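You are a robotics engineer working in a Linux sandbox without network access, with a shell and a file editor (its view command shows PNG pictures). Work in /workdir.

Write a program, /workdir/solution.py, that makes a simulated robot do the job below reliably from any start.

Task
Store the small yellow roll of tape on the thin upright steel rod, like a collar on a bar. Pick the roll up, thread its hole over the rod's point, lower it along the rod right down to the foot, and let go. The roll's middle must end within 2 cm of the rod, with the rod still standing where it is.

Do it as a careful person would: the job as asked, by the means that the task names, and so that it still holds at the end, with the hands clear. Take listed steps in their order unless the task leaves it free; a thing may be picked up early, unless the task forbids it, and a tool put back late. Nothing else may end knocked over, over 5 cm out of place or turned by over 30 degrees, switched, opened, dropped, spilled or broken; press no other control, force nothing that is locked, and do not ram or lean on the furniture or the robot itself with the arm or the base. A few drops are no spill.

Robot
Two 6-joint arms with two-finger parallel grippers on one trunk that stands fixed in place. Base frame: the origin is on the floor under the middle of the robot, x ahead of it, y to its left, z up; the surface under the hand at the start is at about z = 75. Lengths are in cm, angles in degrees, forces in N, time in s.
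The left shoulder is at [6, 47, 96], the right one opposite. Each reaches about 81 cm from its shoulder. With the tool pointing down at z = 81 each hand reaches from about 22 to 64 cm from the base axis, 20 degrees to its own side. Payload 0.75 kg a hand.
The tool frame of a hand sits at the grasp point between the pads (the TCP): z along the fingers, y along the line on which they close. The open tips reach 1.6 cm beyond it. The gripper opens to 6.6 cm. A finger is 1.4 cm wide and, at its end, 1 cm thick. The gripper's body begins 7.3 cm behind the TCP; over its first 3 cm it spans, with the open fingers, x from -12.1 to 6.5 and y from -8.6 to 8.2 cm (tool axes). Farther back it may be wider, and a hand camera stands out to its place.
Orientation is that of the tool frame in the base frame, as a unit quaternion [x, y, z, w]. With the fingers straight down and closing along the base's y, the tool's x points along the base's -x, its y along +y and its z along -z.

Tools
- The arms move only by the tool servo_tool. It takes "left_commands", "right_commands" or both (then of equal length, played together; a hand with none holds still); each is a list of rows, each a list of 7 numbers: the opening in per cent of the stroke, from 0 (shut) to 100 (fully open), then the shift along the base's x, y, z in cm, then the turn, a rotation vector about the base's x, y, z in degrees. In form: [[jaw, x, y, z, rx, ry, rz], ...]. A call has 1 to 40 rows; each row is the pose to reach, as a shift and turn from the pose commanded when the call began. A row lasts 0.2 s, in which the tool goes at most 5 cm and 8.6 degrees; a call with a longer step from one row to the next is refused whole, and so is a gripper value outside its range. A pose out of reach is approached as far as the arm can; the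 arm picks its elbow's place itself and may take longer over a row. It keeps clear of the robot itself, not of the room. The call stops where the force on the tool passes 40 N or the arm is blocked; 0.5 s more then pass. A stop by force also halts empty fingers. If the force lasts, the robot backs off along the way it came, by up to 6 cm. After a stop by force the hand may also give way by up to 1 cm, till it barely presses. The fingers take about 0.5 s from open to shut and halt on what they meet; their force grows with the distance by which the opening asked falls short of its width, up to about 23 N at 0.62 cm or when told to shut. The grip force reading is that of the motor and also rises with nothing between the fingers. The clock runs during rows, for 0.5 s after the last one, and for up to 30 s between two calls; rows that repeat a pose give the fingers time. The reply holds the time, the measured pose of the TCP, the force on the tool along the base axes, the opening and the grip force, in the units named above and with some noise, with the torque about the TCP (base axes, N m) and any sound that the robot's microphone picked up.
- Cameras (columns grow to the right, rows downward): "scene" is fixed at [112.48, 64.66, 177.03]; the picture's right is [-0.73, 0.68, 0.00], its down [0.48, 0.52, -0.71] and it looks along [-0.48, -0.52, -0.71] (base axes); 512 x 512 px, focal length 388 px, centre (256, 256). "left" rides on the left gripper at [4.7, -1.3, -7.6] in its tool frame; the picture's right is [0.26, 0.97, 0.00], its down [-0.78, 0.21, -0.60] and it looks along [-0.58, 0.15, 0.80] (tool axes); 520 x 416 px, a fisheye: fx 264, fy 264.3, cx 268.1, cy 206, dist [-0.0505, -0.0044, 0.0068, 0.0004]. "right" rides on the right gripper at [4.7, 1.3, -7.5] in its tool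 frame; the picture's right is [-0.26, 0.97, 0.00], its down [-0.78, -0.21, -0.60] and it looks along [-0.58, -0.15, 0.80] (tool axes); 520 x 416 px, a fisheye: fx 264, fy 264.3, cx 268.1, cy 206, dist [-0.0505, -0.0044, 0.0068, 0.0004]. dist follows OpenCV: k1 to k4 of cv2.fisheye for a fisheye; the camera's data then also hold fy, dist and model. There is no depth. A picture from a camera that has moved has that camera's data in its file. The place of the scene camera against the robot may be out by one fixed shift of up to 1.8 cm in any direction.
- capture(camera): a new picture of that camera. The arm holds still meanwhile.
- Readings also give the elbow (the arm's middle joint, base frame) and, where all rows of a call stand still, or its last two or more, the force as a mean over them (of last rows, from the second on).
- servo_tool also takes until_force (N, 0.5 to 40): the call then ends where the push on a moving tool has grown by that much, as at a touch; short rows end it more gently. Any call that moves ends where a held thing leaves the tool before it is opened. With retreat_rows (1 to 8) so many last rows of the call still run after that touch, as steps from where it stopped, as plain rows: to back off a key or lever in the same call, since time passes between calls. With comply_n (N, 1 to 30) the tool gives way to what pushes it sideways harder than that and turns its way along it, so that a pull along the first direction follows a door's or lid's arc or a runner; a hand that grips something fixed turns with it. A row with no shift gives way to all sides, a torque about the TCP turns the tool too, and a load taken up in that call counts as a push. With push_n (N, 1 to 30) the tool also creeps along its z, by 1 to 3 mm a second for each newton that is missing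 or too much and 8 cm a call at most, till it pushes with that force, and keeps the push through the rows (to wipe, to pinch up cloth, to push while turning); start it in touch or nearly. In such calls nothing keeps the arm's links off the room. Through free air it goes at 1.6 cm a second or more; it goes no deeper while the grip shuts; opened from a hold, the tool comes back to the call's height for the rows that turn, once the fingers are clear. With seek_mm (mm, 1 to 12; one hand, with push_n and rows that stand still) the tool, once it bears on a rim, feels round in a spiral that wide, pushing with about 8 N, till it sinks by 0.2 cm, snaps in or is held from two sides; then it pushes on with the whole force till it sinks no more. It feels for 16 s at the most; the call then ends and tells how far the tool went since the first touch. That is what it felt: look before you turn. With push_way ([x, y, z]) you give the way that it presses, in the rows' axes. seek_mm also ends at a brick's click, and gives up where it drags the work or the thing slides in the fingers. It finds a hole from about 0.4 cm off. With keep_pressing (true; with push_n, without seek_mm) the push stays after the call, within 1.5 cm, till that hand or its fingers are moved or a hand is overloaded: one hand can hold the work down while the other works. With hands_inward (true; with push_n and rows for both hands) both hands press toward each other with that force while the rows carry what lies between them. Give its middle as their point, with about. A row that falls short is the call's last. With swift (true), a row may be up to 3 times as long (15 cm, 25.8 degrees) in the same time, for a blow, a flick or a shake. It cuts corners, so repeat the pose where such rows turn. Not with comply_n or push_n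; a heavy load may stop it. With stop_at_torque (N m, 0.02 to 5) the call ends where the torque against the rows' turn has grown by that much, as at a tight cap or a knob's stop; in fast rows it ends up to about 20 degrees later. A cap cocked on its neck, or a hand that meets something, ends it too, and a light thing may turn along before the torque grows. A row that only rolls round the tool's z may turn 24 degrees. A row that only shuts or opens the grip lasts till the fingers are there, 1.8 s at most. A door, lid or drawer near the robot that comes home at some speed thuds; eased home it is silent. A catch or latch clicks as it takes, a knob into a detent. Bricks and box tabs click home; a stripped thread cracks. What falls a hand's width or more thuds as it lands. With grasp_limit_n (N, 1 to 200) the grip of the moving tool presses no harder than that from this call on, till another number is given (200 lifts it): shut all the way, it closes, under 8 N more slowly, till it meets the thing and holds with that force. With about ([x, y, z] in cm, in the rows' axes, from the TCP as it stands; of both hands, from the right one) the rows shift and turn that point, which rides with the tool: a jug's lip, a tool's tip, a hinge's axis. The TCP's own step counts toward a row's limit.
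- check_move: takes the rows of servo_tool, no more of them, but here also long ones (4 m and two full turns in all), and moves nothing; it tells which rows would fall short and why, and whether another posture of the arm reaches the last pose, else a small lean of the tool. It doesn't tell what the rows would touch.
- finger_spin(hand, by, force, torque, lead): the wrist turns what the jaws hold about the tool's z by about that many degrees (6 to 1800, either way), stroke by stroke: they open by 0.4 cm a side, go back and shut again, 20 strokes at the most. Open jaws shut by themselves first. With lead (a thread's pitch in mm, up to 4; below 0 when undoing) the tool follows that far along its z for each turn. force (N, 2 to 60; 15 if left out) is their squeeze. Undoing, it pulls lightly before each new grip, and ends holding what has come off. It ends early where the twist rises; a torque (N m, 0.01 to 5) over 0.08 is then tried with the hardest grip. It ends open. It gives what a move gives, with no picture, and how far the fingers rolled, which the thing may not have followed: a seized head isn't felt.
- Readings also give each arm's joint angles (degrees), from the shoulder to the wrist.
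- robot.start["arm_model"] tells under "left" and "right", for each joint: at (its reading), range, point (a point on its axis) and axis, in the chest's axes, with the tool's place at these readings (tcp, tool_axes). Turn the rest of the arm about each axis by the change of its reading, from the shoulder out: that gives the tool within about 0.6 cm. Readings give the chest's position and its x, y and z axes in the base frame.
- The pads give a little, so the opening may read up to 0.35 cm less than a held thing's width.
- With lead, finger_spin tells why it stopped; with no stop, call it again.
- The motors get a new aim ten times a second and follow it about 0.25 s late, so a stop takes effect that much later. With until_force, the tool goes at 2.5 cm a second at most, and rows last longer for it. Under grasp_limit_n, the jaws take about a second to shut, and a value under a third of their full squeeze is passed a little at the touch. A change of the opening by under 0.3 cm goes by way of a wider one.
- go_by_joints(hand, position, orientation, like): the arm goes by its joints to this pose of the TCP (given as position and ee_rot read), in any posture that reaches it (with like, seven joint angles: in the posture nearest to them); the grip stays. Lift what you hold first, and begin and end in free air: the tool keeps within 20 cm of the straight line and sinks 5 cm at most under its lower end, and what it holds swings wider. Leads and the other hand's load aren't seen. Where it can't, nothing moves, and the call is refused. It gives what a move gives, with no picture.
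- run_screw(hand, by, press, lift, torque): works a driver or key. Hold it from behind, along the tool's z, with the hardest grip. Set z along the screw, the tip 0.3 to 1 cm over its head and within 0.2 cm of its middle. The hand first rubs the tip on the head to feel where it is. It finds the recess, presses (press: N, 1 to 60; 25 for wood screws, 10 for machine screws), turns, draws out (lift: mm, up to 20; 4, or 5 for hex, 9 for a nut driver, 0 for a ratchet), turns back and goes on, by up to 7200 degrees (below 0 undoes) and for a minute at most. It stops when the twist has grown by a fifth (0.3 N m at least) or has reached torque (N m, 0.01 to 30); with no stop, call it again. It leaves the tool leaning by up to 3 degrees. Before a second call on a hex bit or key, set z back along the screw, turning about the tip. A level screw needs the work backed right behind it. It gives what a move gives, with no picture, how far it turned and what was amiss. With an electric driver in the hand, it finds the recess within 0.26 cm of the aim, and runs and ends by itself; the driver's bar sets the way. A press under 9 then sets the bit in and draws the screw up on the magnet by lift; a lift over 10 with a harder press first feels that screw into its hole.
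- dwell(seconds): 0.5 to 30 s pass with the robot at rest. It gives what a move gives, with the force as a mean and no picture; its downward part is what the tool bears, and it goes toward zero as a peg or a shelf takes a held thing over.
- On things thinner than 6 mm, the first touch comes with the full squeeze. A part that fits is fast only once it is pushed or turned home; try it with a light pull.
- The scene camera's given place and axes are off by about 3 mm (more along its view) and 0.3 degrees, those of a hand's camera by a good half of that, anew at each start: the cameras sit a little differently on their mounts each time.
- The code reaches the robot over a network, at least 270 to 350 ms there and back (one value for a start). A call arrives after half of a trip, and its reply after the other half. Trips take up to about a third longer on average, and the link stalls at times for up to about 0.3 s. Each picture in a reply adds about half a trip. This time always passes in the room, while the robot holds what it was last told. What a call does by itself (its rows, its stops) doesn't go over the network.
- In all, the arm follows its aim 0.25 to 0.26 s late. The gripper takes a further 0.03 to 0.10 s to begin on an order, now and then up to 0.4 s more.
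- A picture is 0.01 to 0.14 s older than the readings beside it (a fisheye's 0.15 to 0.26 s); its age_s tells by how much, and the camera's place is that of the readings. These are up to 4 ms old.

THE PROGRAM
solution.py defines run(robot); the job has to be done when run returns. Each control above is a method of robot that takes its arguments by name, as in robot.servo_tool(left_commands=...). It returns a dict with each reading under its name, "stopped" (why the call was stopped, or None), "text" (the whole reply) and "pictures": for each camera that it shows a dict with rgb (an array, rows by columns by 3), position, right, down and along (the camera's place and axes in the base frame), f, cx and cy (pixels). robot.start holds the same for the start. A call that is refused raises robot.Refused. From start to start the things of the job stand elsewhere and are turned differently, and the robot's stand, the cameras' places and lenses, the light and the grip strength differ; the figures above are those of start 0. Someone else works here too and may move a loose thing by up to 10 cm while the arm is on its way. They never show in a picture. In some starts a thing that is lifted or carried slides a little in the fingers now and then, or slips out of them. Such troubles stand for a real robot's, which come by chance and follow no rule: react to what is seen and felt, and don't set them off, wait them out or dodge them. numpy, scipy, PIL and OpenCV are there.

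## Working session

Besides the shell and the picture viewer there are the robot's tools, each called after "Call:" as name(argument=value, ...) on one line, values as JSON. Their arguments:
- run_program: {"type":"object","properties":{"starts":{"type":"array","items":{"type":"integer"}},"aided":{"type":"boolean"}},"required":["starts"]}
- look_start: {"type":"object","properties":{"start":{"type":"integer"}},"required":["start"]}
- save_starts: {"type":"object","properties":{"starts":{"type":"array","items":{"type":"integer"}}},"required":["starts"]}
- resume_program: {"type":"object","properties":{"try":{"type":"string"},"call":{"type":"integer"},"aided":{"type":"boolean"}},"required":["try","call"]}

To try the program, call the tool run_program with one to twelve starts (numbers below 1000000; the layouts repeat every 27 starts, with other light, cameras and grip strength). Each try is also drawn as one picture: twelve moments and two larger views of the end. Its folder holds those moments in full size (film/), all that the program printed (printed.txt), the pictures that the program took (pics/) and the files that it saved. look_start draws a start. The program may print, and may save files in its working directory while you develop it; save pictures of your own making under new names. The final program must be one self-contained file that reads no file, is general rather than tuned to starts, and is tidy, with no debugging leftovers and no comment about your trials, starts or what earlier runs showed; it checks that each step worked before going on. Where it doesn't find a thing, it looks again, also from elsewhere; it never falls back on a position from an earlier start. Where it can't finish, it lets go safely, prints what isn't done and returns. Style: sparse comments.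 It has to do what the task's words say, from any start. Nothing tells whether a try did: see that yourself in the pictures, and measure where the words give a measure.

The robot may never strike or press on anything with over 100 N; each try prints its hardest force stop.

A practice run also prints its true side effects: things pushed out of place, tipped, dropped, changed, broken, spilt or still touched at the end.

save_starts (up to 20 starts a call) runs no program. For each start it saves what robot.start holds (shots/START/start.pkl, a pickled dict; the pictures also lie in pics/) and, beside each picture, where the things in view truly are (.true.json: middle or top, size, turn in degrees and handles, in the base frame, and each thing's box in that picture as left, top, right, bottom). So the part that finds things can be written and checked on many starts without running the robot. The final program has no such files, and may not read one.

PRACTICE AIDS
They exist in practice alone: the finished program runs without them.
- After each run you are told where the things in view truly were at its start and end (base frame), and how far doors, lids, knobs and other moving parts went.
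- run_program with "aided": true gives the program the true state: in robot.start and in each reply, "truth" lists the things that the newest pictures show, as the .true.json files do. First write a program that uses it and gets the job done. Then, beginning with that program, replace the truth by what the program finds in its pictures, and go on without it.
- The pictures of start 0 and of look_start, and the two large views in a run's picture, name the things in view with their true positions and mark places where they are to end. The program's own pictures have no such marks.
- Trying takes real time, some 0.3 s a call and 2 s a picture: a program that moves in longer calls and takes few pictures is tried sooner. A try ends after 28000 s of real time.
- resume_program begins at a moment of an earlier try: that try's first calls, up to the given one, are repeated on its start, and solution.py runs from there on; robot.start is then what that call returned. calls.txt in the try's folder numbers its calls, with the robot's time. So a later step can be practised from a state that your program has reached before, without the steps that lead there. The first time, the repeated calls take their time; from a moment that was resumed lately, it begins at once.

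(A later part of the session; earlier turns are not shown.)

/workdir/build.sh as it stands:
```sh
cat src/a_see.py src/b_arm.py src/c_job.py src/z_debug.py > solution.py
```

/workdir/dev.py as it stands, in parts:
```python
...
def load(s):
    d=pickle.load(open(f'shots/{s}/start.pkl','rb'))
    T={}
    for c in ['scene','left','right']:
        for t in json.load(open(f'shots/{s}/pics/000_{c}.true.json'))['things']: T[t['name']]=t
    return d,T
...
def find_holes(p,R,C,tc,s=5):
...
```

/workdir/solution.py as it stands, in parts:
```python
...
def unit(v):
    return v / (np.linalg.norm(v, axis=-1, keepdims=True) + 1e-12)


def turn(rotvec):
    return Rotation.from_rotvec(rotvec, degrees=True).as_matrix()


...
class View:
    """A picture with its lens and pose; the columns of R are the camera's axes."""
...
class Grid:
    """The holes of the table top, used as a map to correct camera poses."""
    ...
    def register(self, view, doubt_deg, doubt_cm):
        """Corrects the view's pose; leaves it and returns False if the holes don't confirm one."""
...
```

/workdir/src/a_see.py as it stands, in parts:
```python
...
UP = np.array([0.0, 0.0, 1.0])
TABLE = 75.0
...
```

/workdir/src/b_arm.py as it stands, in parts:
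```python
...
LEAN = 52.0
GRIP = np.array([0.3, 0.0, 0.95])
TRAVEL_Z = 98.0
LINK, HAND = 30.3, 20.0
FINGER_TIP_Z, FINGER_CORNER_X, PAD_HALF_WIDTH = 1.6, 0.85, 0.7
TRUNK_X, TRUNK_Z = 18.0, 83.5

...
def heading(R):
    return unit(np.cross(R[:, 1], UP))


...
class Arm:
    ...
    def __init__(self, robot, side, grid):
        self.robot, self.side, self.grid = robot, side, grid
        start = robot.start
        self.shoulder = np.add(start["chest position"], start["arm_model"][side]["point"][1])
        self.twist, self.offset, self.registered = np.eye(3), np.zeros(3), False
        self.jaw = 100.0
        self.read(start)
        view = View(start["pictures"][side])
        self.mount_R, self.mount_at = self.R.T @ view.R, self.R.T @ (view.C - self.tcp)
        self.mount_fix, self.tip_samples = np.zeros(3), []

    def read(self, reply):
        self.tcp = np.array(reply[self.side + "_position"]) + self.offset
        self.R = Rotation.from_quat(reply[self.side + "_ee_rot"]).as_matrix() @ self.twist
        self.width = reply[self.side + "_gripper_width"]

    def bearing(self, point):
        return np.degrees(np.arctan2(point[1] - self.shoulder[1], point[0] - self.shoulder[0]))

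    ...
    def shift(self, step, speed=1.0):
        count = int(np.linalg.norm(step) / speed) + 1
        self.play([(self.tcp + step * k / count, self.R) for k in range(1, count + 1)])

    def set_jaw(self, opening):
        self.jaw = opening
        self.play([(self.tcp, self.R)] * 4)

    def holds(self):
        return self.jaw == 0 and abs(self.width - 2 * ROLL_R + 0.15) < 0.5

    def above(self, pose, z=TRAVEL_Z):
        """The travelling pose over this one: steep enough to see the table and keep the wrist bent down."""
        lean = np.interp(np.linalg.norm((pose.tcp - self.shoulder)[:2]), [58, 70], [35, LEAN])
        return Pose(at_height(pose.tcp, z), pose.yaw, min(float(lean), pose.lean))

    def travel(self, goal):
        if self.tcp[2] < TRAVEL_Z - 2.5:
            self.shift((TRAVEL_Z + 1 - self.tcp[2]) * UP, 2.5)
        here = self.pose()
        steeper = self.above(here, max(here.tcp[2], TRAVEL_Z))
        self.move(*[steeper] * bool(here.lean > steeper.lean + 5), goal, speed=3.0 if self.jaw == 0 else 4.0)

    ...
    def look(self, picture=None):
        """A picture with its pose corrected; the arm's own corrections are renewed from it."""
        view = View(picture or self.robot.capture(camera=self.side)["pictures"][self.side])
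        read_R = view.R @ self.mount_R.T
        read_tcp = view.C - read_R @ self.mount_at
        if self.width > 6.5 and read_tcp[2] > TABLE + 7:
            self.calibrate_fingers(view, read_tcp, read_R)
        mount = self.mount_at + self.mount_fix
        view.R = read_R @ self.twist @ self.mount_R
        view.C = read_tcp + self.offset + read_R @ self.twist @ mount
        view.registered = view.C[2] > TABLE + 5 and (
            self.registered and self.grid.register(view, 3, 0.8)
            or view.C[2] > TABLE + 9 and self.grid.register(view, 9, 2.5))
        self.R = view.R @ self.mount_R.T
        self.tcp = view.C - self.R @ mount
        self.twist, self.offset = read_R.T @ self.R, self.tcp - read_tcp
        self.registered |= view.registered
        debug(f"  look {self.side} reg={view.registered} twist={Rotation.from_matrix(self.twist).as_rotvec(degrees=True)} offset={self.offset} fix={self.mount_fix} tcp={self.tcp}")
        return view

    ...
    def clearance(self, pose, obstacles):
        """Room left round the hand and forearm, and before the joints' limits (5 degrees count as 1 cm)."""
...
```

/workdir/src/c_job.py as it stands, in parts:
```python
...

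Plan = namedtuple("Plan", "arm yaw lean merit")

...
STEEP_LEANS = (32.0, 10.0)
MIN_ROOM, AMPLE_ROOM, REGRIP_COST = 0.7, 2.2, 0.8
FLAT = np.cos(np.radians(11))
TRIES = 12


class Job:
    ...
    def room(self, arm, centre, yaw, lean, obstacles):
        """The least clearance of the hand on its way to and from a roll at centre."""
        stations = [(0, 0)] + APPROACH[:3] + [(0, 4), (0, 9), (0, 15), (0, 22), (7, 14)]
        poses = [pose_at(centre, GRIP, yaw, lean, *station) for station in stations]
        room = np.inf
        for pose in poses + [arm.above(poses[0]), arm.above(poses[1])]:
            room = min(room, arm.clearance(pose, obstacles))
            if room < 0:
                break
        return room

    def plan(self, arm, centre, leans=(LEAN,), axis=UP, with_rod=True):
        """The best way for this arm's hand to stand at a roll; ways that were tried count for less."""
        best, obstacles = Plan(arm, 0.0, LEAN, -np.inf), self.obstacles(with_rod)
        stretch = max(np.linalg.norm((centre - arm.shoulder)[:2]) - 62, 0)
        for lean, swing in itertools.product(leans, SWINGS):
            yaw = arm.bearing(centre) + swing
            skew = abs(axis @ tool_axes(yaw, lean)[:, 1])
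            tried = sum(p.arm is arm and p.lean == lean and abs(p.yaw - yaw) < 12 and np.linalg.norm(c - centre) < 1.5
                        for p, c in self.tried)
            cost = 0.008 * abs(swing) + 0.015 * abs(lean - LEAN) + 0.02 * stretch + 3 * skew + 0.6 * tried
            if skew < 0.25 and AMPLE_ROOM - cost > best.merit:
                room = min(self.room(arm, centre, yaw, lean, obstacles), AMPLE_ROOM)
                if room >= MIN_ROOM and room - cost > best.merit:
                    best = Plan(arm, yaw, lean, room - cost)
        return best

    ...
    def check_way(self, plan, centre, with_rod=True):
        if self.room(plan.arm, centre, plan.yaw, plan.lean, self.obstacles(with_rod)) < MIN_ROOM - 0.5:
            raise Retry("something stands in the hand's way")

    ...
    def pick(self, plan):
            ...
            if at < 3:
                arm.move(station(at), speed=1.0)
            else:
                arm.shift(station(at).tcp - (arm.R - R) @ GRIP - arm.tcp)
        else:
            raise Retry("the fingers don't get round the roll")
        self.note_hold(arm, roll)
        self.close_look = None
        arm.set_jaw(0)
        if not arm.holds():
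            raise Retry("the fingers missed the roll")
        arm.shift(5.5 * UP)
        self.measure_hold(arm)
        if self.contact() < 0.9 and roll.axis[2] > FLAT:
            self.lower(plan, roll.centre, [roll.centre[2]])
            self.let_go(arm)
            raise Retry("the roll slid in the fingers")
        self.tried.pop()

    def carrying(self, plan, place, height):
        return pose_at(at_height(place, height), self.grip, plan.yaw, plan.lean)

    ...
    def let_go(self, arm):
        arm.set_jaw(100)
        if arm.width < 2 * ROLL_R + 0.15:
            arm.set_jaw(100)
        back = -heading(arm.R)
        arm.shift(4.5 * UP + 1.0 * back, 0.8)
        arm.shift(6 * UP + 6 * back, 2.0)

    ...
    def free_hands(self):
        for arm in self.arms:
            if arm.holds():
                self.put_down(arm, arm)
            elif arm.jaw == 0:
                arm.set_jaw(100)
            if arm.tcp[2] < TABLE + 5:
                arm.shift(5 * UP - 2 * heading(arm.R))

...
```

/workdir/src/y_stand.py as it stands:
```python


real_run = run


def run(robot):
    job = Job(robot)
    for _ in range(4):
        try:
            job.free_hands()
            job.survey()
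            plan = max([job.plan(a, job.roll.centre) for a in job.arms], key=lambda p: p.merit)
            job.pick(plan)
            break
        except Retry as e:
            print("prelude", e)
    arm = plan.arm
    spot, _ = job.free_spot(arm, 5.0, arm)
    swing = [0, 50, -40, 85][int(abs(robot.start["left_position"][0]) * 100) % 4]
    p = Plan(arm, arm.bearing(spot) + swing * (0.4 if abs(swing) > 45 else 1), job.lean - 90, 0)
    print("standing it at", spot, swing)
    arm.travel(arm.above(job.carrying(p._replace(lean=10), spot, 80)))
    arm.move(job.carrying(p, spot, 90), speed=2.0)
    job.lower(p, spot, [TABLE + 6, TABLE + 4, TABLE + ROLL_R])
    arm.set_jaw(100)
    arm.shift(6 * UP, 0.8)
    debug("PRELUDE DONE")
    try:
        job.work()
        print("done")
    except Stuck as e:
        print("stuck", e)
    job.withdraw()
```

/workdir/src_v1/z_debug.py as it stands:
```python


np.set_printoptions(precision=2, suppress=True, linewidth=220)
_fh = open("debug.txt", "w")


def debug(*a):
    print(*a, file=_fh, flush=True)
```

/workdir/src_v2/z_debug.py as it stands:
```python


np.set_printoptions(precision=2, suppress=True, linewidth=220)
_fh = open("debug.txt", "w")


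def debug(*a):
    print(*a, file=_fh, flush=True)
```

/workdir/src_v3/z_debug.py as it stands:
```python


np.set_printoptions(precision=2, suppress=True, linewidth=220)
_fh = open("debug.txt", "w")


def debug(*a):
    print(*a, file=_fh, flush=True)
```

Call:
run_program(starts=[2,6,7,8], aided=true)

```text
start 2: the program crashed; ended at 58 s after 24 calls; force stops 0; side effects: insulating tape tipped; insulating tape is still touched; picture: runs/010_start2/film.png
truly, at the start (base frame, cm): insulating tape middle [31.4, 15.5, 75.9], turned 26.0 degrees; welding table top top [60.0, 0.0, 75.0], turned -90.0 degrees; thin pointed rod middle [41.7, 15.0, 81.9], turned -90.0 degrees; masking tape middle [51.0, -8.3, 76.2], turned -90.0 degrees
truly, at the end (base frame, cm): insulating tape middle [51.9, -30.2, 90.3], turned -109.0 degrees; welding table top top [60.0, 0.0, 75.0], turned -90.0 degrees; masking tape middle [51.0, -8.3, 76.2], turned -90.0 degrees; gas nozzle middle [77.4, -20.9, 76.1], turned -19.0 degrees; welding torch middle [81.9, -36.4, 78.9], turned -19.0 degrees; thin pointed rod middle [41.7, 15.0, 81.9], turned -90.0 degrees
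standing it at [ 53.   -30.    75.95] -40
Traceback (most recent call last):
  File "solution.py", line 1035, in run
    arm.move(job.carrying(p, spot, 90), speed=2.0)
    ~~~~~~~~^^^^^^^^^^^^^^^^^^^^^^^^^^^^^^^^^^^^^^
  File "solution.py", line 477, in move
    self.play(path)
    ~~~~~~~~~^^^^^^
  File "solution.py", line 465, in play
    raise Retry(f"the {self.side} arm fell short of its goal")
<run_path>.Retry: the right arm fell short of its goal

start 6: the program crashed; ended at 83 s after 37 calls; force stops 1, the hardest at 40 N; side effects: insulating tape tipped; insulating tape is still touched; picture: runs/010_start6/film.png
truly, at the start (base frame, cm): insulating tape middle [45.6, -6.8, 75.9], turned 111.0 degrees; welding table top top [60.0, 5.0, 75.0], turned -90.0 degrees; thin pointed rod middle [48.5, 7.9, 81.9], turned -90.0 degrees; masking tape middle [51.0, -29.7, 76.2], turned -90.0 degrees
truly, at the end (base frame, cm): insulating tape middle [41.1, -12.3, 91.9], turned 144.0 degrees; welding table top top [60.0, 5.0, 75.0], turned -90.0 degrees; thin pointed rod middle [48.5, 7.9, 81.9], turned -90.0 degrees; masking tape middle [51.0, -29.7, 76.2], turned -90.0 degrees; gas nozzle middle [77.4, -15.9, 76.1], turned -19.0 degrees
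prelude the roll has been moved
standing it at [ 41.   -12.    75.95] 50
Traceback (most recent call last):
  File "solution.py", line 1035, in run
    arm.move(job.carrying(p, spot, 90), speed=2.0)
    ~~~~~~~~^^^^^^^^^^^^^^^^^^^^^^^^^^^^^^^^^^^^^^
  File "solution.py", line 477, in move
    self.play(path)
    ~~~~~~~~~^^^^^^
  File "solution.py", line 462, in play
    raise Retry(f"the {self.side} arm was stopped: {reply['stopped']}")
<run_path>.Retry: the right arm was stopped: stopped in row 15 (right hand): the force on the tool passed its limit at 40 N (the readings are from after the stop); the commanded pose is now the measured one

start 7: the program crashed; ended at 62 s after 28 calls; force stops 0; side effects: insulating tape tipped; insulating tape is still touched; picture: runs/010_start7/film.png
truly, at the start (base frame, cm): insulating tape middle [29.1, -6.6, 75.9], turned -100.0 degrees; welding table top top [60.0, 0.0, 75.0], turned -90.0 degrees; thin pointed rod middle [54.7, 24.5, 81.9], turned -90.0 degrees; masking tape middle [51.5, -26.8, 76.2], turned -90.0 degrees
truly, at the end (base frame, cm): insulating tape middle [37.5, 9.5, 80.4], turned -179.0 degrees; welding table top top [60.0, 0.0, 75.0], turned -90.0 degrees; thin pointed rod middle [54.7, 24.5, 81.9], turned -90.0 degrees; masking tape middle [51.5, -26.8, 76.2], turned -90.0 degrees
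standing it at [38.    9.   75.95] -40
Traceback (most recent call last):
  File "solution.py", line 1036, in run
    job.lower(p, spot, [TABLE + 6, TABLE + 4, TABLE + ROLL_R])
    ~~~~~~~~~^^^^^^^^^^^^^^^^^^^^^^^^^^^^^^^^^^^^^^^^^^^^^^^^^
  File "solution.py", line 856, in lower
    arm.move(self.carrying(plan, place, height), speed=1.0)
    ~~~~~~~~^^^^^^^^^^^^^^^^^^^^^^^^^^^^^^^^^^^^^^^^^^^^^^^
  File "solution.py", line 477, in move
    self.play(path)
    ~~~~~~~~~^^^^^^
  File "solution.py", line 465, in play
    raise Retry(f"the {self.side} arm fell short of its goal")
<run_path>.Retry: the left arm fell short of its goal

start 8: the program crashed; ended at 55 s after 25 calls; force stops 0; side effects: insulating tape tipped; insulating tape is still touched; picture: runs/010_start8/film.png
truly, at the start (base frame, cm): insulating tape middle [45.0, -3.1, 75.9], turned 80.0 degrees; welding table top top [60.0, 0.0, 75.0], turned -90.0 degrees; thin pointed rod middle [57.9, 16.8, 81.9], turned -90.0 degrees
truly, at the end (base frame, cm): insulating tape middle [36.5, 8.7, 92.1], turned 78.0 degrees; welding table top top [60.0, 0.0, 75.0], turned -90.0 degrees; thin pointed rod middle [57.9, 16.8, 81.9], turned -90.0 degrees; masking tape middle [51.0, -14.7, 76.2], turned -90.0 degrees
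standing it at [38.    9.   75.95] 85
Traceback (most recent call last):
  File "solution.py", line 1035, in run
    arm.move(job.carrying(p, spot, 90), speed=2.0)
    ~~~~~~~~^^^^^^^^^^^^^^^^^^^^^^^^^^^^^^^^^^^^^^
  File "solution.py", line 477, in move
    self.play(path)
    ~~~~~~~~~^^^^^^
  File "solution.py", line 465, in play
    raise Retry(f"the {self.side} arm fell short of its goal")
<run_path>.Retry: the left arm fell short of its goal
```

```bash
cd /workdir && for s in 2 6 7 8; do echo == $s; tail -n 22 runs/010_start$s/debug.txt | grep -v "^  look" | grep "move\|reach\|short" | tail -4 | cut -c1-330; done; python - <<'EOF'
import pickle
d=pickle.load(open('shots/0/start.pkl','rb')); print(d['arm_model']['left']['range'], d['arm_model']['left']['at'])
EOF
```

```text
== 2
  move right t=58.2 to=[ 54.1  -30.41  90.51] miss=[-0.05 -0.08  0.38] turn=[ 0.12 -1.8   0.63] w=6.08 F=[-24.4, -4.5, -0.7] q=[ 12.  65.   0.  20.  24. 126.  40.]
right hand out of reach, approached as far as the arm can: row 17 (row 17: joint 5 at its end (1 is at the shoulder); short by 0.3 cm and 2.0 degrees)
== 6
  move right t=71.2 to=[52.71 -1.62 82.5 ] miss=[-0.22 -0.16 -2.49] turn=[-0.7   1.58  0.79] w=6.07 F=[13.9, 12.0, -12.3] q=[ 37.  52.   0.  74.  69.  26. -92.]
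  move right t=75.7 to=[52.4  -1.96 99.  ] miss=[ 0.64  0.54 -0.51] turn=[-0.19  0.56  0.35] w=6.07 F=[-2.0, -1.5, -8.9] q=[ 37.  37.   0.  62.  37.  44. -54.]
  move right t=78.7 to=[ 41.07 -11.84  98.  ] miss=[0.33 0.01 1.81] turn=[ 0.43 -1.14 -1.37] w=6.06 F=[16.0, 14.6, 1.4] q=[ 45.  21.   0.  74.   2.  74. -24.]
  move right t=82.5 to=[ 41.35 -11.26  90.49] miss=[0.06 0.1  2.13] turn=[  1.66 -12.74  -0.95] w=6.06 F=[15.4, 19.0, 2.2] q=[ 50.  59.   0.  24. -12. 122. -24.]
== 7
  move left t=62.1 to=[38.01  8.29 79.55] miss=[-0.05  0.25  1.95] turn=[-0.47 -0.25 -0.  ] w=6.04 F=[-0.9, 0.9, 3.1] q=[ 58.  70.   0.  27. -21. 116. -37.]
left hand out of reach, approached as far as the arm can: row 1 (row 1: joint 2 at its end (1 is at the shoulder); short by 0.8 cm and 0.0 degrees)
== 8
  move left t=55.2 to=[38.84  8.75 90.54] miss=[-0.32  0.4   2.29] turn=[ 1.13 -5.94 -1.11] w=6.02 F=[-20.1, 15.7, -2.7] q=[ 44.  62.   0.  21.  22. 125.  35.]
left hand out of reach, approached as far as the arm can: row 17 (row 17: joint 5 at its end (1 is at the shoulder); short by 0.7 cm and 4.0 degrees)
[[-175.0, 175.0], [-104.0, 70.0], [0.0, 0.0], [2.0, 178.0], [-175.0, 175.0], [-105.0, 126.0], [-175.0, 175.0]] [52.78, 21.06, 0.0, 65.38, 0.01, 94.37, 52.74]
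```

View /workdir/runs/010_start6/film.png

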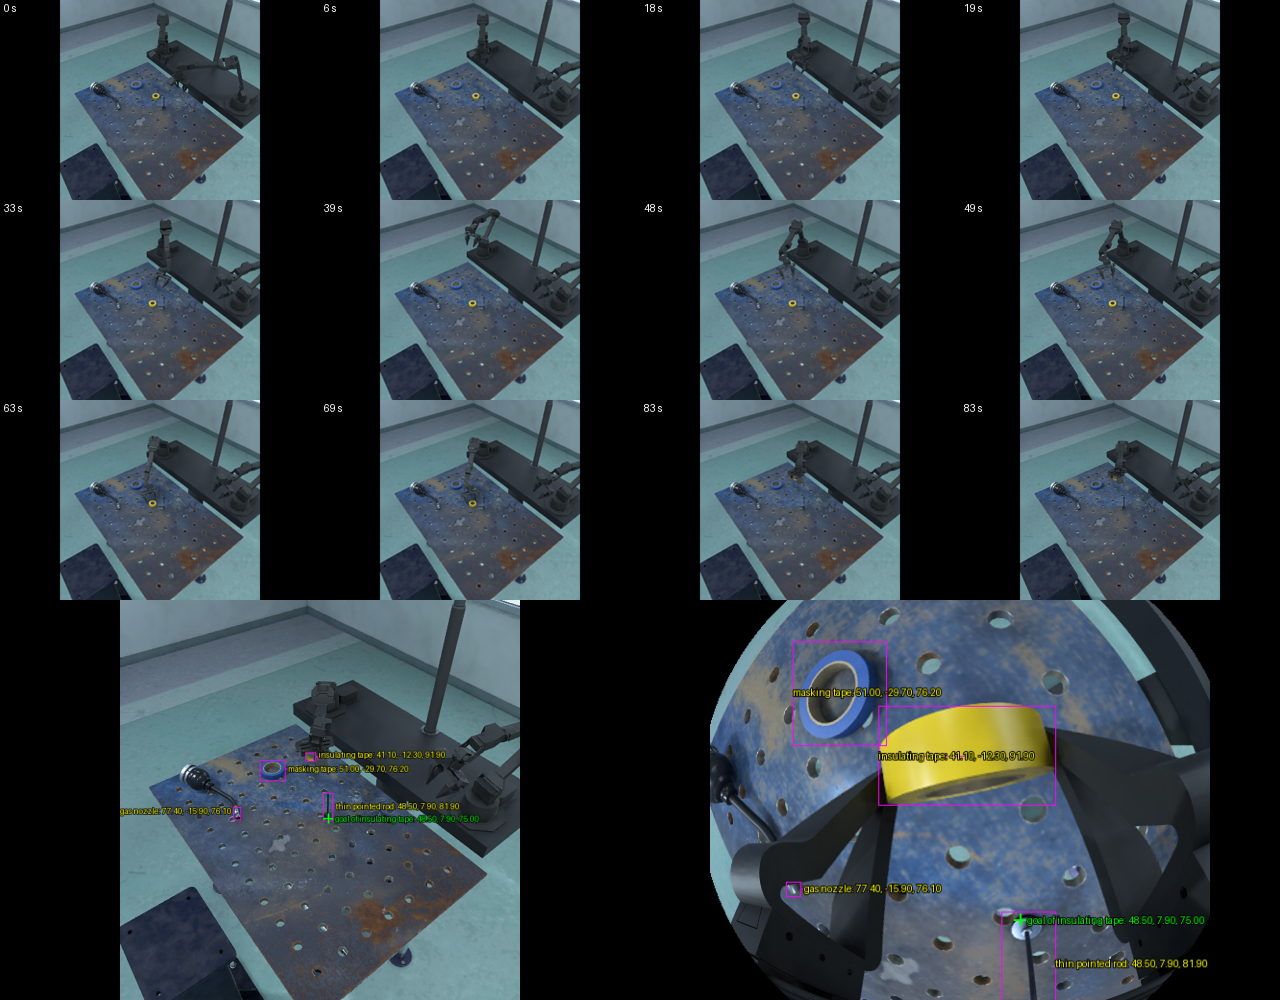

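```bash
cd /workdir && python - <<'EOF'
p='src/y_stand.py'; s=open(p).read()
a=s.index("    spot, _ = job.free_spot"); b=s.index("    arm.travel(arm.above(job.carrying(p._replace")
s=s[:a]+'''    rng = np.random.default_rng(int(abs(robot.start["left_position"][0]) * 100))
    obstacles = job.obstacles(True)
    for _ in range(3000):
        spot = np.array([rng.uniform(30, 50), rng.uniform(-35, 35), 78])
        swing = rng.uniform(-70, 70)
        p = Plan(arm, arm.bearing(spot) + swing, job.lean - 90, 0)
        poses = [job.carrying(p, spot, h) for h in (78, 84, 90)] + [arm.above(job.carrying(p._replace(lean=10), spot, 80))]
        if min(arm.clearance(q, obstacles) for q in poses) > 0.5 and np.linalg.norm(obstacles[:, :2] - spot[:2], axis=1).min() > 6:
            break
    else:
        print("no place")
        return
    print("standing it at", spot, swing)
'''+s[b:]
open(p,'w').write(s)
EOF
cat src/a_see.py src/b_arm.py src/c_job.py src/y_stand.py src/z_debug.py > solution.py; python -c "import solution"
```

```text
(no output)
```

Call:
run_program(starts=[2,6,7,8], aided=true)

```text
start 2: the program ran to its end; ended at 274 s after 127 calls; force stops 0; side effects: insulating tape tipped; picture: runs/011_start2/film.png
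truly, at the start (base frame, cm): insulating tape middle [31.4, 15.5, 75.9], turned 26.0 degrees; welding table top top [60.0, 0.0, 75.0], turned -90.0 degrees; thin pointed rod middle [41.7, 15.0, 81.9], turned -90.0 degrees; masking tape middle [51.0, -8.3, 76.2], turned -90.0 degrees
truly, at the end (base frame, cm): insulating tape middle [41.6, 14.9, 76.7], turned -44.0 degrees; welding table top top [60.0, 0.0, 75.0], turned -90.0 degrees; thin pointed rod middle [41.7, 15.0, 81.8], turned -90.0 degrees
standing it at [ 34.66 -31.21  78.  ] 45.02670371646393
trying again: the roll has been moved
done

start 6: the program ran to its end; ended at 264 s after 124 calls; force stops 0; side effects: insulating tape tipped; picture: runs/011_start6/film.png
truly, at the start (base frame, cm): insulating tape middle [45.6, -6.8, 75.9], turned 111.0 degrees; welding table top top [60.0, 5.0, 75.0], turned -90.0 degrees; thin pointed rod middle [48.5, 7.9, 81.9], turned -90.0 degrees; masking tape middle [51.0, -29.7, 76.2], turned -90.0 degrees
truly, at the end (base frame, cm): insulating tape middle [48.5, 7.9, 76.7], turned 133.0 degrees; welding table top top [60.0, 5.0, 75.0], turned -90.0 degrees; masking tape middle [51.0, -29.7, 76.2], turned -90.0 degrees
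standing it at [ 39.19 -13.37  78.  ] -64.93367007310063
trying again: the roll has been moved
done

start 7: the program ran to its end; ended at 275 s after 126 calls; force stops 0; side effects: none; picture: runs/011_start7/film.png
truly, at the start (base frame, cm): insulating tape middle [29.1, -6.6, 75.9], turned -100.0 degrees; welding table top top [60.0, 0.0, 75.0], turned -90.0 degrees; thin pointed rod middle [54.7, 24.5, 81.9], turned -90.0 degrees; masking tape middle [51.5, -26.8, 76.2], turned -90.0 degrees
truly, at the end (base frame, cm): insulating tape middle [54.9, 24.3, 76.7], turned -48.0 degrees; welding table top top [60.0, 0.0, 75.0], turned -90.0 degrees; masking tape middle [51.5, -26.8, 76.2], turned -90.0 degrees; thin pointed rod middle [54.7, 24.5, 81.8], turned -90.0 degrees
standing it at [32.93 34.29 78.  ] 65.03833008292077
trying again: the roll has been moved
done

start 8: the program ran to its end; ended at 452 s after 231 calls; force stops 0; side effects: insulating tape tipped; picture: runs/011_start8/film.png
truly, at the start (base frame, cm): insulating tape middle [45.0, -3.1, 75.9], turned 80.0 degrees; welding table top top [60.0, 0.0, 75.0], turned -90.0 degrees; thin pointed rod middle [57.9, 16.8, 81.9], turned -90.0 degrees
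truly, at the end (base frame, cm): insulating tape middle [57.9, 17.3, 76.7], turned 91.0 degrees; welding table top top [60.0, 0.0, 75.0], turned -90.0 degrees
prelude the left arm was stopped: stopped in row 7 (left hand): the held thing left the tool; the commanded pose is now the measured one
standing it at [49.23 26.39 78.  ] 64.87707818838544
trying again: the roll has been moved
trying again: the roll sits badly in the fingers
trying again: the roll slid in the fingers
trying again: the left arm was stopped: stopped in row 7 (left hand): the held thing left the tool; the commanded pose is now the measured one
done
```

```bash
cd /workdir && sed -n '/PRELUDE/,$p' runs/011_start8/debug.txt | grep -v "^  move\|^  look" | cut -c1-200; echo; sed -n '/PRELUDE/,$p' runs/011_start6/debug.txt | grep -v "^  move\|^  look" | cut -c1-200 | head -32
```

```text
PRELUDE DONE
survey rod [57.81 16.93] [0.99 0.5  0.72] roll Roll(centre=array([46.5 , 26.78, 75.95]), axis=array([0., 0., 1.]), quality=0.0) blue [ 50.8 -14.4]
plans [(-27, 52.0, 1.95), (-34, 32.0, 1.63), (-61, 52.0, -inf), (-61, 52.0, -inf), (-20, 52.0, 2.04), (-51, 52.0, -inf)]
  roll [48.89 26.75 78.24] [0.77 0.64 0.  ] 0.75
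RETRY the roll has been moved
survey rod [57.79 16.92] [0.99 0.99 0.71] roll Roll(centre=array([48.89, 26.75, 78.24]), axis=array([0.77, 0.64, 0.  ]), quality=np.float64(0.7547169811320755)) blue [ 50.8 -14.4]
plans [(62, 52.0, 1.56), (62, 32.0, 1.26), (-60, 52.0, -inf), (-60, 52.0, -inf), (-20, 52.0, 2.04), (-51, 52.0, -inf)]
  roll [48.93 26.69 78.16] [0.78 0.62 0.  ] 0.9
station 0 miss 0.62 0.74 0.04
  roll [48.98 26.57 78.14] [0.78 0.62 0.02] 0.88
station 1 miss 0.19 0.13 0.35
  roll [49.02 26.59 78.06] [0.8  0.6  0.02] 0.71
station 2 miss -0.02 0.30 -0.16
  roll [49.07 26.61 78.05] [ 0.77  0.63 -0.02] 0.59
station 3 miss -0.11 0.10 0.04
  roll [49.04 26.6  77.98] [0.78 0.62 0.08] 0.57
station 4 miss -0.04 0.01 -0.07
  hold [0.25 0.01 0.76] -41.0 0.43 contact 1.6076923076923075
put down at [53.   30.   75.95] -6.0 5.0
  hold [0.42 0.01 1.03] -40.7 0.7 contact 1.1692307692307693
  hold [0.37 0.   1.1 ] -38.8 0.96 contact 1.1205128205128205
  hold [0.38 0.   1.1 ] -39.0 0.97 contact 1.1205128205128205
lower 79.83206072385964 [ 0.16  0.26 -0.14]
  hold [0.38 0.01 1.09] -38.2 0.96 contact 1.1205128205128205
lower 77.83206072385964 [0.13 0.04 0.2 ]
survey rod [57.77 16.94] [0.99 0.53 0.71] roll Roll(centre=array([52.64, 30.24, 75.95]), axis=array([0., 0., 1.]), quality=0.0) blue [ 50.8 -14.4]
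plans [(-20, 52.0, 2.04), (-34, 32.0, 1.63), (-59, 52.0, -inf), (-59, 52.0, -inf), (-20, 52.0, 2.04), (-51, 52.0, -inf)]
  roll [53.04 30.15 76.07] [-0.  0.  1.] 0.91
station 0 miss -0.49 0.95 0.08
  roll [52.98 30.2  76.07] [-0. -0.  1.] 0.99
station 1 miss -0.38 0.16 -0.59
  roll [52.95 30.15 76.07] [-0. -0.  1.] 0.98
station 2 miss -0.04 0.06 -0.10
  roll [52.93 30.13 76.07] [-0.  0.  1.] 0.97
station 3 miss -0.01 -0.02 0.04
  roll [52.93 30.13 76.08] [-0. -0.  1.] 1.0
station 4 miss -0.01 0.02 0.07
  hold [0.35 0.01 0.96] 52.3 0.96 contact 1.3641025641025641
  hold [ 1.1  -0.    1.55] 52.3 0.94 contact 0.43846153846153846
RETRY the roll sits badly in the fingers
put down at [53.   30.   75.95] -19.999999999999996 52.33534214589194
  hold [ 1.1  -0.    1.55] 52.3 0.95 contact 0.43846153846153846
  hold [1.08 0.   1.57] 52.3 0.95 contact 0.4871794871794871
  hold [1.09 0.   1.56] 52.3 0.95 contact 0.4871794871794871
lower 77.95057894453268 [-0.6   0.19 -0.49]
  hold [ 1.09 -0.    1.55] 52.3 0.95 contact 0.4871794871794871
lower 75.95057894453268 [0.03 0.08 0.1 ]
survey rod [57.8  16.92] [0.99 0.99 0.71] roll Roll(centre=array([52.76, 30.22, 75.95]), axis=array([0., 0., 1.]), quality=0.0) blue [ 50.8 -14.4]
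plans [(-20, 52.0, 2.04), (-34, 32.0, 1.63), (-59, 52.0, -inf), (-59, 52.0, -inf), (20, 52.0, 2.04), (-51, 52.0, -inf)]
  roll [53.13 30.13 76.08] [-0.    0.01  1.  ] 0.89
station 0 miss -0.70 1.33 0.14
  roll [53.16 30.07 76.05] [0. 0. 1.] 0.96
station 1 miss -0.35 0.05 -0.31
  roll [53.14 30.03 76.07] [ 0. -0.  1.] 0.96
station 2 miss 0.02 0.06 -0.03
  roll [53.13 30.02 76.07] [-0.  0.  1.] 1.0
station 3 miss 0.05 0.10 0.08
  roll [53.11 30.03 76.09] [-0.  0.  1.] 0.95
station 4 miss 0.03 -0.18 -0.08
  hold [ 1.36 -0.02  1.64] 52.4 0.96 contact 0.14615384615384616
  hold [ 1.36 -0.02  1.64] 52.3 0.95 contact 0.14615384615384616
lower 76.08459840271136 [0.41 0.28 1.73]
RETRY the roll slid in the fingers
survey rod [57.75 16.9 ] [0.98 0.98 0.72] roll Roll(centre=array([52.91, 30.4 , 75.95]), axis=array([0., 0., 1.]), quality=0.0) blue [ 50.8 -14.4]
plans [(20, 52.0, 2.04), (-34, 32.0, 1.63), (-59, 52.0, -inf), (-59, 52.0, -inf), (20, 52.0, 2.04), (-51, 52.0, -inf)]
  roll [53.14 30.25 76.09] [-0.  0.  1.] 0.94
station 0 miss 0.38 1.26 -0.06
  roll [53.25 30.23 76.02] [-0.  0.  1.] 0.99
station 1 miss -0.51 0.25 -0.25
  roll [53.21 30.26 75.98] [-0. -0.  1.] 0.98
station 2 miss 0.20 -0.10 0.03
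  roll [53.21 30.25 75.99] [ 0. -0.  1.] 0.97
station 3 miss 0.03 0.09 0.17
  roll [53.2  30.23 75.97] [-0. -0.  1.] 0.99
station 4 miss -0.04 0.04 -0.09
RETRY the left arm was stopped: stopped in row 7 (left hand): the held thing left the tool; the commanded pose is now the measured one
survey rod [57.78 16.89] [0.99 0.98 0.72] roll Roll(centre=array([52.7 , 29.73, 75.95]), axis=array([0., 0., 1.]), quality=0.0) blue [ 50.8 -14.4]
plans [(-34, 52.0, 1.93), (-34, 32.0, 1.63), (-59, 52.0, -inf), (-59, 52.0, -inf), (20, 52.0, 2.04), (-51, 52.0, -inf)]
  roll [53.05 29.6  76.09] [-0.  0.  1.] 0.93
station 0 miss -0.85 0.98 0.35
  roll [52.96 29.5  76.05] [ 0. -0.  1.] 0.97
station 1 miss -0.42 -0.11 -0.50
  roll [52.94 29.48 76.09] [-0. -0.  1.] 0.98
station 2 miss 0.07 -0.01 0.09
  roll [52.91 29.46 76.11] [-0.  0.  1.] 0.98
station 3 miss -0.06 -0.13 -0.04
  roll [52.94 29.45 76.1 ] [-0. -0.  1.] 1.0
station 4 miss 0.01 0.04 -0.01
  hold [0.33 0.01 0.88] 51.9 0.95 contact 1.412820512820513
  hold [0.34 0.01 0.88] 52.0 1.0 contact 1.412820512820513
  hold [0.34 0.01 0.88] 52.0 0.99 contact 1.412820512820513
rod [57.86 16.82] [0.9  0.81]
  hold [0.34 0.01 0.88] 52.0 1.0 contact 1.412820512820513
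hover 3.0 [ 0.4   0.93 -0.08] [57.74 16.84] [0.92 0.83 0.29]
  hold [0.34 0.01 0.88] 52.0 1.0 contact 1.412820512820513
hover 1.2 [-0.09  0.12 -0.1 ] [58.03 16.89] [0.9  0.79 0.53]
  hold [0.34 0.01 0.88] 52.0 0.97 contact 1.412820512820513
lower 87.15 [-0.09 -0.04 -0.14]
  hold [0.34 0.01 0.88] 52.1 0.95 contact 1.412820512820513
lower 82.75 [ 0.03  0.02 -0.04]
  hold [0.34 0.01 0.89] 52.1 0.94 contact 1.412820512820513
lower 78.75 [-0.06 -0.01  0.02]
  hold [0.34 0.01 0.88] 51.9 0.98 contact 1.412820512820513
lower 76.75 [-0.21  0.17  0.09]
  roll [57.71 17.44 76.91] [-0. -0.  1.] 0.94
end Roll(centre=array([57.71, 17.44, 76.91]), axis=array([0., 0., 1.]), quality=np.float64(0.9351851851851852)) [58.04 16.82] 0.828573907762766

PRELUDE DONE
survey rod [48.13  7.74] [0.96 0.81 0.99] roll Roll(centre=array([ 36.04, -14.62,  75.95]), axis=array([0., 0., 1.]), quality=0.0) blue [ 50.8 -29.6]
plans [(-20, 52.0, 1.91), (64, 52.0, -inf), (34, 52.0, 1.93), (34, 32.0, 1.63), (-20, 52.0, 2.04), (-20, 52.0, 1.76)]
  roll [ 37.91 -12.36  78.23] [-0.94  0.33 -0.  ] 0.89
RETRY the roll has been moved
survey rod [48.15  7.73] [0.95 0.91 0.98] roll Roll(centre=array([ 37.91, -12.36,  78.23]), axis=array([-0.94,  0.33, -0.  ]), quality=np.float64(0.8888888888888888)) blue [ 50.8 -29.6]
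plans [(62, 52.0, -inf), (62, 52.0, -inf), (-55, 52.0, 0.51), (-69, 32.0, 1.22), (-20, 52.0, 2.04), (20, 52.0, 1.75)]
  roll [ 38.01 -12.39  78.24] [-0.95  0.33 -0.  ] 0.85
station 0 miss 0.10 0.16 0.24
  roll [ 38.   -12.42  78.23] [-0.95  0.32 -0.  ] 0.89
station 1 miss -0.04 -0.15 0.18
  roll [ 38.01 -12.42  78.22] [-0.95  0.33 -0.  ] 0.85
station 2 miss -0.00 -0.39 -0.39
  roll [ 37.9  -12.41  78.21] [-0.95  0.33 -0.  ] 0.89
station 2 miss 0.04 0.20 -0.03
  roll [ 38.07 -12.44  78.2 ] [-0.94  0.33  0.  ] 0.86
station 3 miss -0.08 0.15 0.19
  roll [ 37.78 -12.61  78.06] [-0.95  0.33 -0.  ] 0.89
station 4 miss -0.04 0.16 0.23
  hold [0.32 0.01 1.11] -58.7 0.84 contact 1.3153846153846154
put down at [38.   -6.   75.95] -6.0 5.0
  hold [0.34 0.   1.1 ] -58.3 0.89 contact 1.3153846153846154
  hold [0.34 0.   1.1 ] -58.3 0.9 contact 1.3153846153846154
  hold [0.34 0.   1.1 ] -58.3 0.9 contact 1.3153846153846154
lower 80.19668711494232 [ 0.04 -0.15  0.1 ]
  hold [0.34 0.01 1.11] -58.2 0.88 contact 1.3153846153846154
lower 78.19668711494232 [-0.17 -0.04  0.05]
survey rod [48.14  7.74] [0.96 0.9  0.95] roll Roll(centre=array([39.45, -3.66, 75.95]), axis=array([0., 0., 1.]), quality=0.0) blue [ 50.8 -29.6]
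plans [(20, 52.0, 2.01), (13, 32.0, 1.8), (20, 52.0, 2.04), (-27, 32.0, 1.68), (-20, 52.0, 2.04), (-20, 52.0, 1.76)]
  roll [39.62 -3.4  76.07] [-0.  0.  1.] 0.95
station 0 miss 1.76 -0.93 1.80
  roll [39.62 -3.33 76.05] [-0.  0.  1.] 0.98
```

View /workdir/runs/011_start6/film.png

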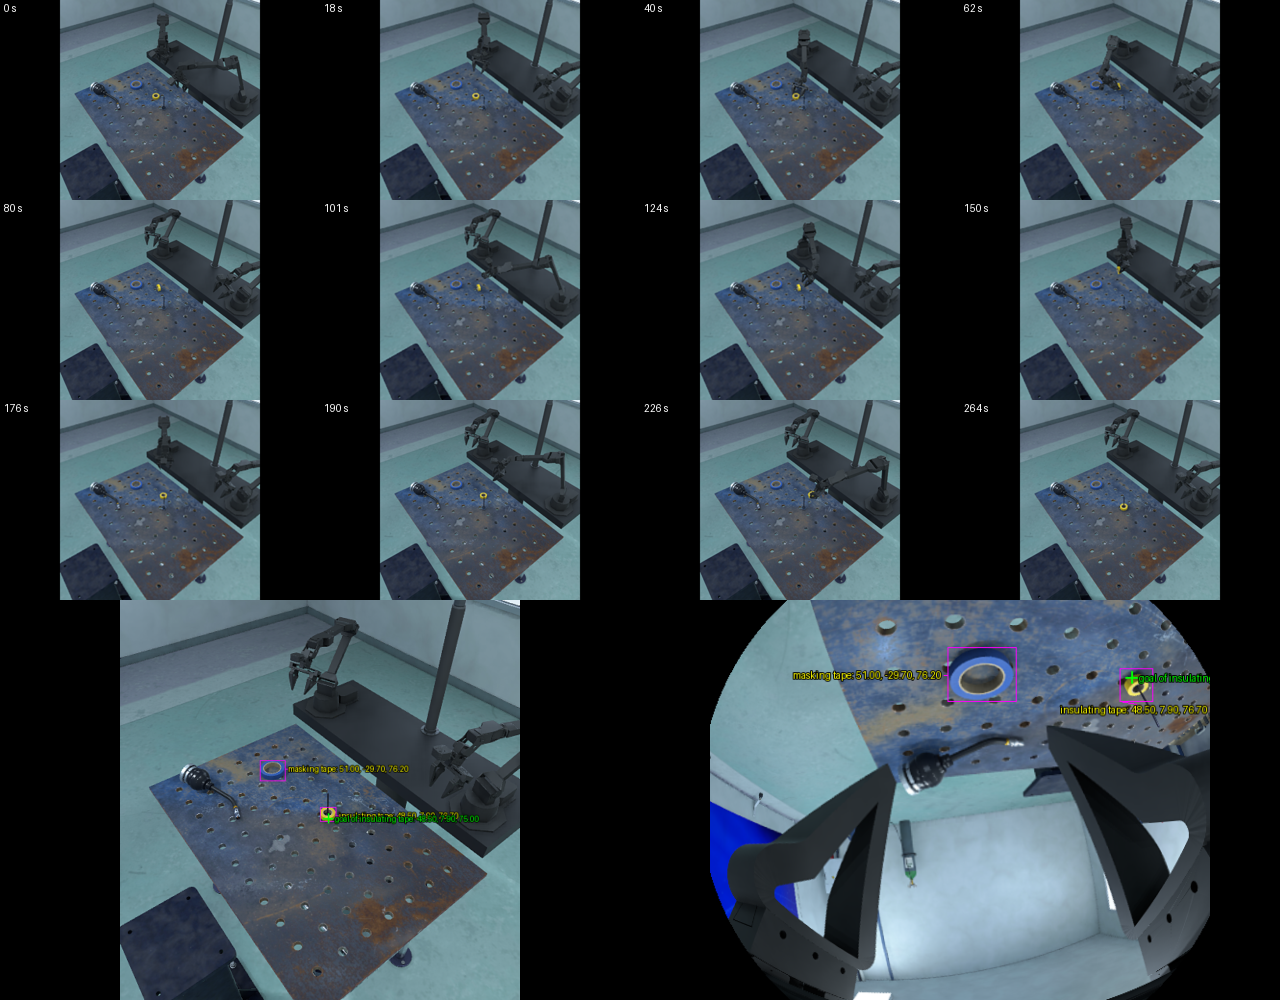

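```bash
cd /workdir && python - <<'EOF'
import glob,re,numpy as np
rows=[]
for f in sorted(glob.glob('runs/00[6-9]_*/debug.txt')):
    T={'left':[],'right':[]}; nf=0;n=0
    for l in open(f):
        m=re.match(r'  look (\w+) reg=(\w+) twist=\[(.*?)\].*tcp=\[(.*?)\]',l)
        if m:
            if m[2]=='True': T[m[1]].append([float(x) for x in m[3].split()])
            if float(m[4].split()[2])>90: n+=1; nf+=m[2]!='True'
    mx=max(np.abs(np.array(v)).max() for v in T.values() if v); jump=max([np.abs(np.diff(np.array(v),axis=0)).max() for v in T.values() if len(v)>1]+[0])
    rows.append((f.split('/')[1],round(mx,1),round(jump,1),nf,n))
print(sorted(rows,key=lambda r:-r[1])[:6]); print(sorted(rows,key=lambda r:-r[2])[:6]); print([r for r in rows if r[3]])
EOF
cat t12.py
```

```text
[('008_start16', np.float64(8.5), np.float64(8.4), 0, 16), ('008_start21', np.float64(7.3), np.float64(2.2), 0, 13), ('008_start19', np.float64(5.1), np.float64(5.8), 0, 9), ('007_start13', np.float64(5.0), np.float64(3.6), 0, 9), ('008_start15', np.float64(5.0), np.float64(3.6), 0, 9), ('009_start30', np.float64(4.8), np.float64(4.6), 0, 9)]
[('008_start16', np.float64(8.5), np.float64(8.4), 0, 16), ('009_start33', np.float64(4.1), np.float64(6.5), 0, 9), ('007_start6', np.float64(4.2), np.float64(6.3), 0, 9), ('008_start17', np.float64(3.6), np.float64(6.2), 0, 12), ('006_start0', np.float64(4.1), np.float64(6.1), 0, 13), ('008_start19', np.float64(5.1), np.float64(5.8), 0, 9)]
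[('007_start10', np.float64(4.4), np.float64(1.0), 1, 10), ('007_start8', np.float64(4.7), np.float64(4.9), 1, 12), ('008_start24', np.float64(2.8), np.float64(1.8), 1, 12), ('008_start25', np.float64(4.4), np.float64(5.3), 1, 12), ('009_start31', np.float64(3.5), np.float64(5.1), 1, 12), ('009_start37', np.float64(4.4), np.float64(2.2), 1, 15)]
from solution import *
from dev import load
import time,sys
from multiprocessing import Pool
class R: pass
def one(s):
    rng=np.random.default_rng(s)
    d,T=load(s);r=R();r.start=d
    j=Job.__new__(Job); j.tried=[]; j.arms=[Arm(r,h,None) for h in ('left','right')]
    roll=np.array(T['insulating tape']['centre']);j.rod=np.array(T['thin pointed rod']['centre'][:2]);j.blue=np.array(T['masking tape']['centre'][:2]) if 'masking tape' in T else None
    x0=T['welding table top']['top'][0]-40
    bad=[];n=0;t=time.time()
    while n<40:
        a=rng.uniform(0,2*np.pi);c=roll+rng.uniform(4,10)*np.array([np.cos(a),np.sin(a),0])
        if c[0]<max(x0+1.5,21.2) or np.linalg.norm(c[:2]-j.rod)<5.2 or (j.blue is not None and np.linalg.norm(c[:2]-j.blue)<8.8): continue
        n+=1
        if all(j.plan(arm,c).merit==-np.inf for arm in j.arms):
            p=max((j.plan(arm,c,STEEP_LEANS) for arm in j.arms),key=lambda p:p.merit)
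            bad.append((c[:2].round(1),p.arm.side,round(p.yaw),p.lean,round(float(p.merit),1)))
    return s,x0,roll[:2],j.rod,j.blue,bad
with Pool(2) as p:
    for s,x0,roll,rod,blue,bad in p.map(one,[3,4,12,13,14,21,24,25]): print(s,x0,roll,rod,blue,len(bad),*bad[:6],sep='\n   ' if bad else ' ')
```

```bash
cd /workdir && sh build.sh && cat > t16.py <<'EOF'
import os; os.environ['OMP_NUM_THREADS']='1'
from solution import *
from dev import load
import glob,json
from multiprocessing import Pool
def one(s):
    rng=np.random.default_rng(s); d,T=load(s)
    v=View(d['pictures']['scene']); g=Grid(find_holes(v)); g.register(v,1.5,2.5)
    run=glob.glob(f'runs/009_start{s}')[0]
    fs=[f for f in sorted(glob.glob(run+'/pics/*.png')) if 'scene' not in f]
    out=[]
    for f in fs:
        p=json.load(open(f[:-4]+'.json')); p['rgb']=cv2.imread(f)[...,::-1].copy()
        if p['position'][2]<95 or rng.random()<0.5: continue
        v=View(p); C0=v.C
        if not g.register(v,9,2.5): continue
        Rt,Ct=v.R,v.C
        for mag in (10,13,16):
            Q=turn(mag*unit(rng.normal(size=3))); res=[]
            for doubt in (9,15):
                v.R,v.C=Q@Rt,C0
                ok=g.register(v,doubt,2.5)
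                res.append(0 if not ok else 1 if np.linalg.norm(v.C-Ct)<0.5 and Rotation.from_matrix(v.R@Rt.T).magnitude()<0.015 else -1)
            out.append((mag,*res))
    return out
with Pool(2) as P: A=np.array(sum(P.map(one,range(27,39)),[]))
for mag in (10,13,16):
    a=A[A[:,0]==mag]; print(mag,len(a),'doubt9 ok/wrong',(a[:,1]==1).sum(),(a[:,1]==-1).sum(),'doubt15',(a[:,2]==1).sum(),(a[:,2]==-1).sum(),'either',((a[:,1]==1)|(a[:,1]==0)&(a[:,2]==1)).sum())
EOF
time python t16.py
```

```text
10 55 doubt9 ok/wrong 55 0 doubt15 55 0 either 55
13 55 doubt9 ok/wrong 51 0 doubt15 55 0 either 55
16 55 doubt9 ok/wrong 0 0 doubt15 55 0 either 55
real	2m41.112s
user	4m19.821s
sys	0m25.134s
```

```bash
cd /workdir && python - <<'EOF'
p='src/b_arm.py'; s=open(p).read()
old=s[s.index("        view.registered = view.C[2]"):s.index("        self.R = view.R @ self.mount_R.T\n        self.tcp")]
s=s.replace(old,'''        height = view.C[2] - TABLE
        doubts = [(3, 0.8)] * bool(self.registered and height > 5) + [(9, 2.5), (15, 2.5)] * bool(height > 9)
        view.registered = any(self.grid.register(view, *doubt) for doubt in doubts)
''')
s=s.replace("TRAVEL_Z = 98.0\n","TRAVEL_Z = 98.0\n# SHUT gives the full squeeze on the roll, yet can't pinch the rod should the roll slip out.\nOPEN, SHUT = 100.0, 60.0\n")
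s=s.replace("self.jaw = 100.0","self.jaw = OPEN").replace("self.jaw == 0","self.jaw == SHUT")
open(p,'w').write(s)

p='src/c_job.py'; s=open(p).read()
s=s.replace("set_jaw(0)","set_jaw(SHUT)").replace("set_jaw(100)","set_jaw(OPEN)").replace("arm.jaw == 0","arm.jaw == SHUT")
s=s.replace('"arm yaw lean merit"','"arm yaw lean room merit"')
s=s.replace("MIN_ROOM, AMPLE_ROOM, REGRIP_COST = 0.7, 2.2, 0.8","MIN_ROOM, FAIR_ROOM, AMPLE_ROOM = 0.1, 0.7, 2.2\nREGRIP_COST, TIGHT_COST = 0.8, 3.0")
s=s.replace("            if room < 0:\n","            if room < MIN_ROOM - 0.5:\n")
s=s.replace("Plan(arm, 0.0, LEAN, -np.inf)","Plan(arm, 0.0, LEAN, 0.0, -np.inf)")
s=s.replace('''                if room >= MIN_ROOM and room - cost > best.merit:
                    best = Plan(arm, yaw, lean, room - cost)
''','''                merit = room - cost - TIGHT_COST * (room < FAIR_ROOM)
                if room >= MIN_ROOM and merit > best.merit:
                    best = Plan(arm, yaw, lean, room, merit)
''')
s=s.replace("self.obstacles(with_rod)) < MIN_ROOM - 0.5:","self.obstacles(with_rod)) < min(plan.room, FAIR_ROOM) - 0.5:")
s=s.replace('''        self.tried.pop()
''','''        self.tried.pop()
        if roll.centre[0] < EDGE_X and heading(R)[0] < 0:
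            arm.shift(4 * UP - 7 * heading(R), 2.0)
''')
s=s.replace("TRIES = 12\n","# Nearer than this, the roll is drawn in over the table before it is raised.\nEDGE_X = 32.0\nTRIES = 12\n")
open(p,'w').write(s)
p='t12.py'; s=open(p).read()
s=s.replace("if all(j.plan(arm,c).merit==-np.inf for arm in j.arms):","if all(j.plan(arm,c).room<0.7 for arm in j.arms):").replace("p=max((j.plan(arm,c,STEEP_LEANS) for arm in j.arms)","p=max((j.plan(arm,c,l) for arm in j.arms for l in (STEEP_LEANS,(LEAN,)))").replace("round(float(p.merit),1)))","round(float(p.merit),1),round(float(p.room),1)))").replace("*bad[:6]","*[b for b in bad if b[-1]<0.7]")
open(p,'w').write(s)
EOF
sh build.sh; time python t12.py
```

```text
3
   20.0
   [25.2 -7.3]
   [58.  16.2]
   [ 41.3 -17.5]
   4
4 20.0 [22.4 -2. ] [55.  21.1] [ 51.  -20.3] 0
12 15.0 [24.8 10.7] [39.4  9.5] [46.5 -9.2] 0
13 20.0 [32.4 -9.4] [47.9 10.1] [ 40.5 -26.5] 0
14
   20.0
   [22.8 -9.8]
   [51.6 12. ]
   [ 41.2 -22. ]
   4
21
   20.0
   [ 48.5 -23.6]
   [55.3 27.3]
   [ 51.  -34.9]
   2
   (array([ 56.3, -25.7]), 'right', 43, 32.0, -2.9, 0.5)
24
   20.0
   [25.1  3.3]
   [41.6 19.5]
   [ 40.7 -17. ]
   2
25 20.0 [25.4 -0.7] [41.8  2.1] [ 51.5 -23.8] 0
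real	0m42.711s
user	1m20.357s
sys	0m0.243s
```

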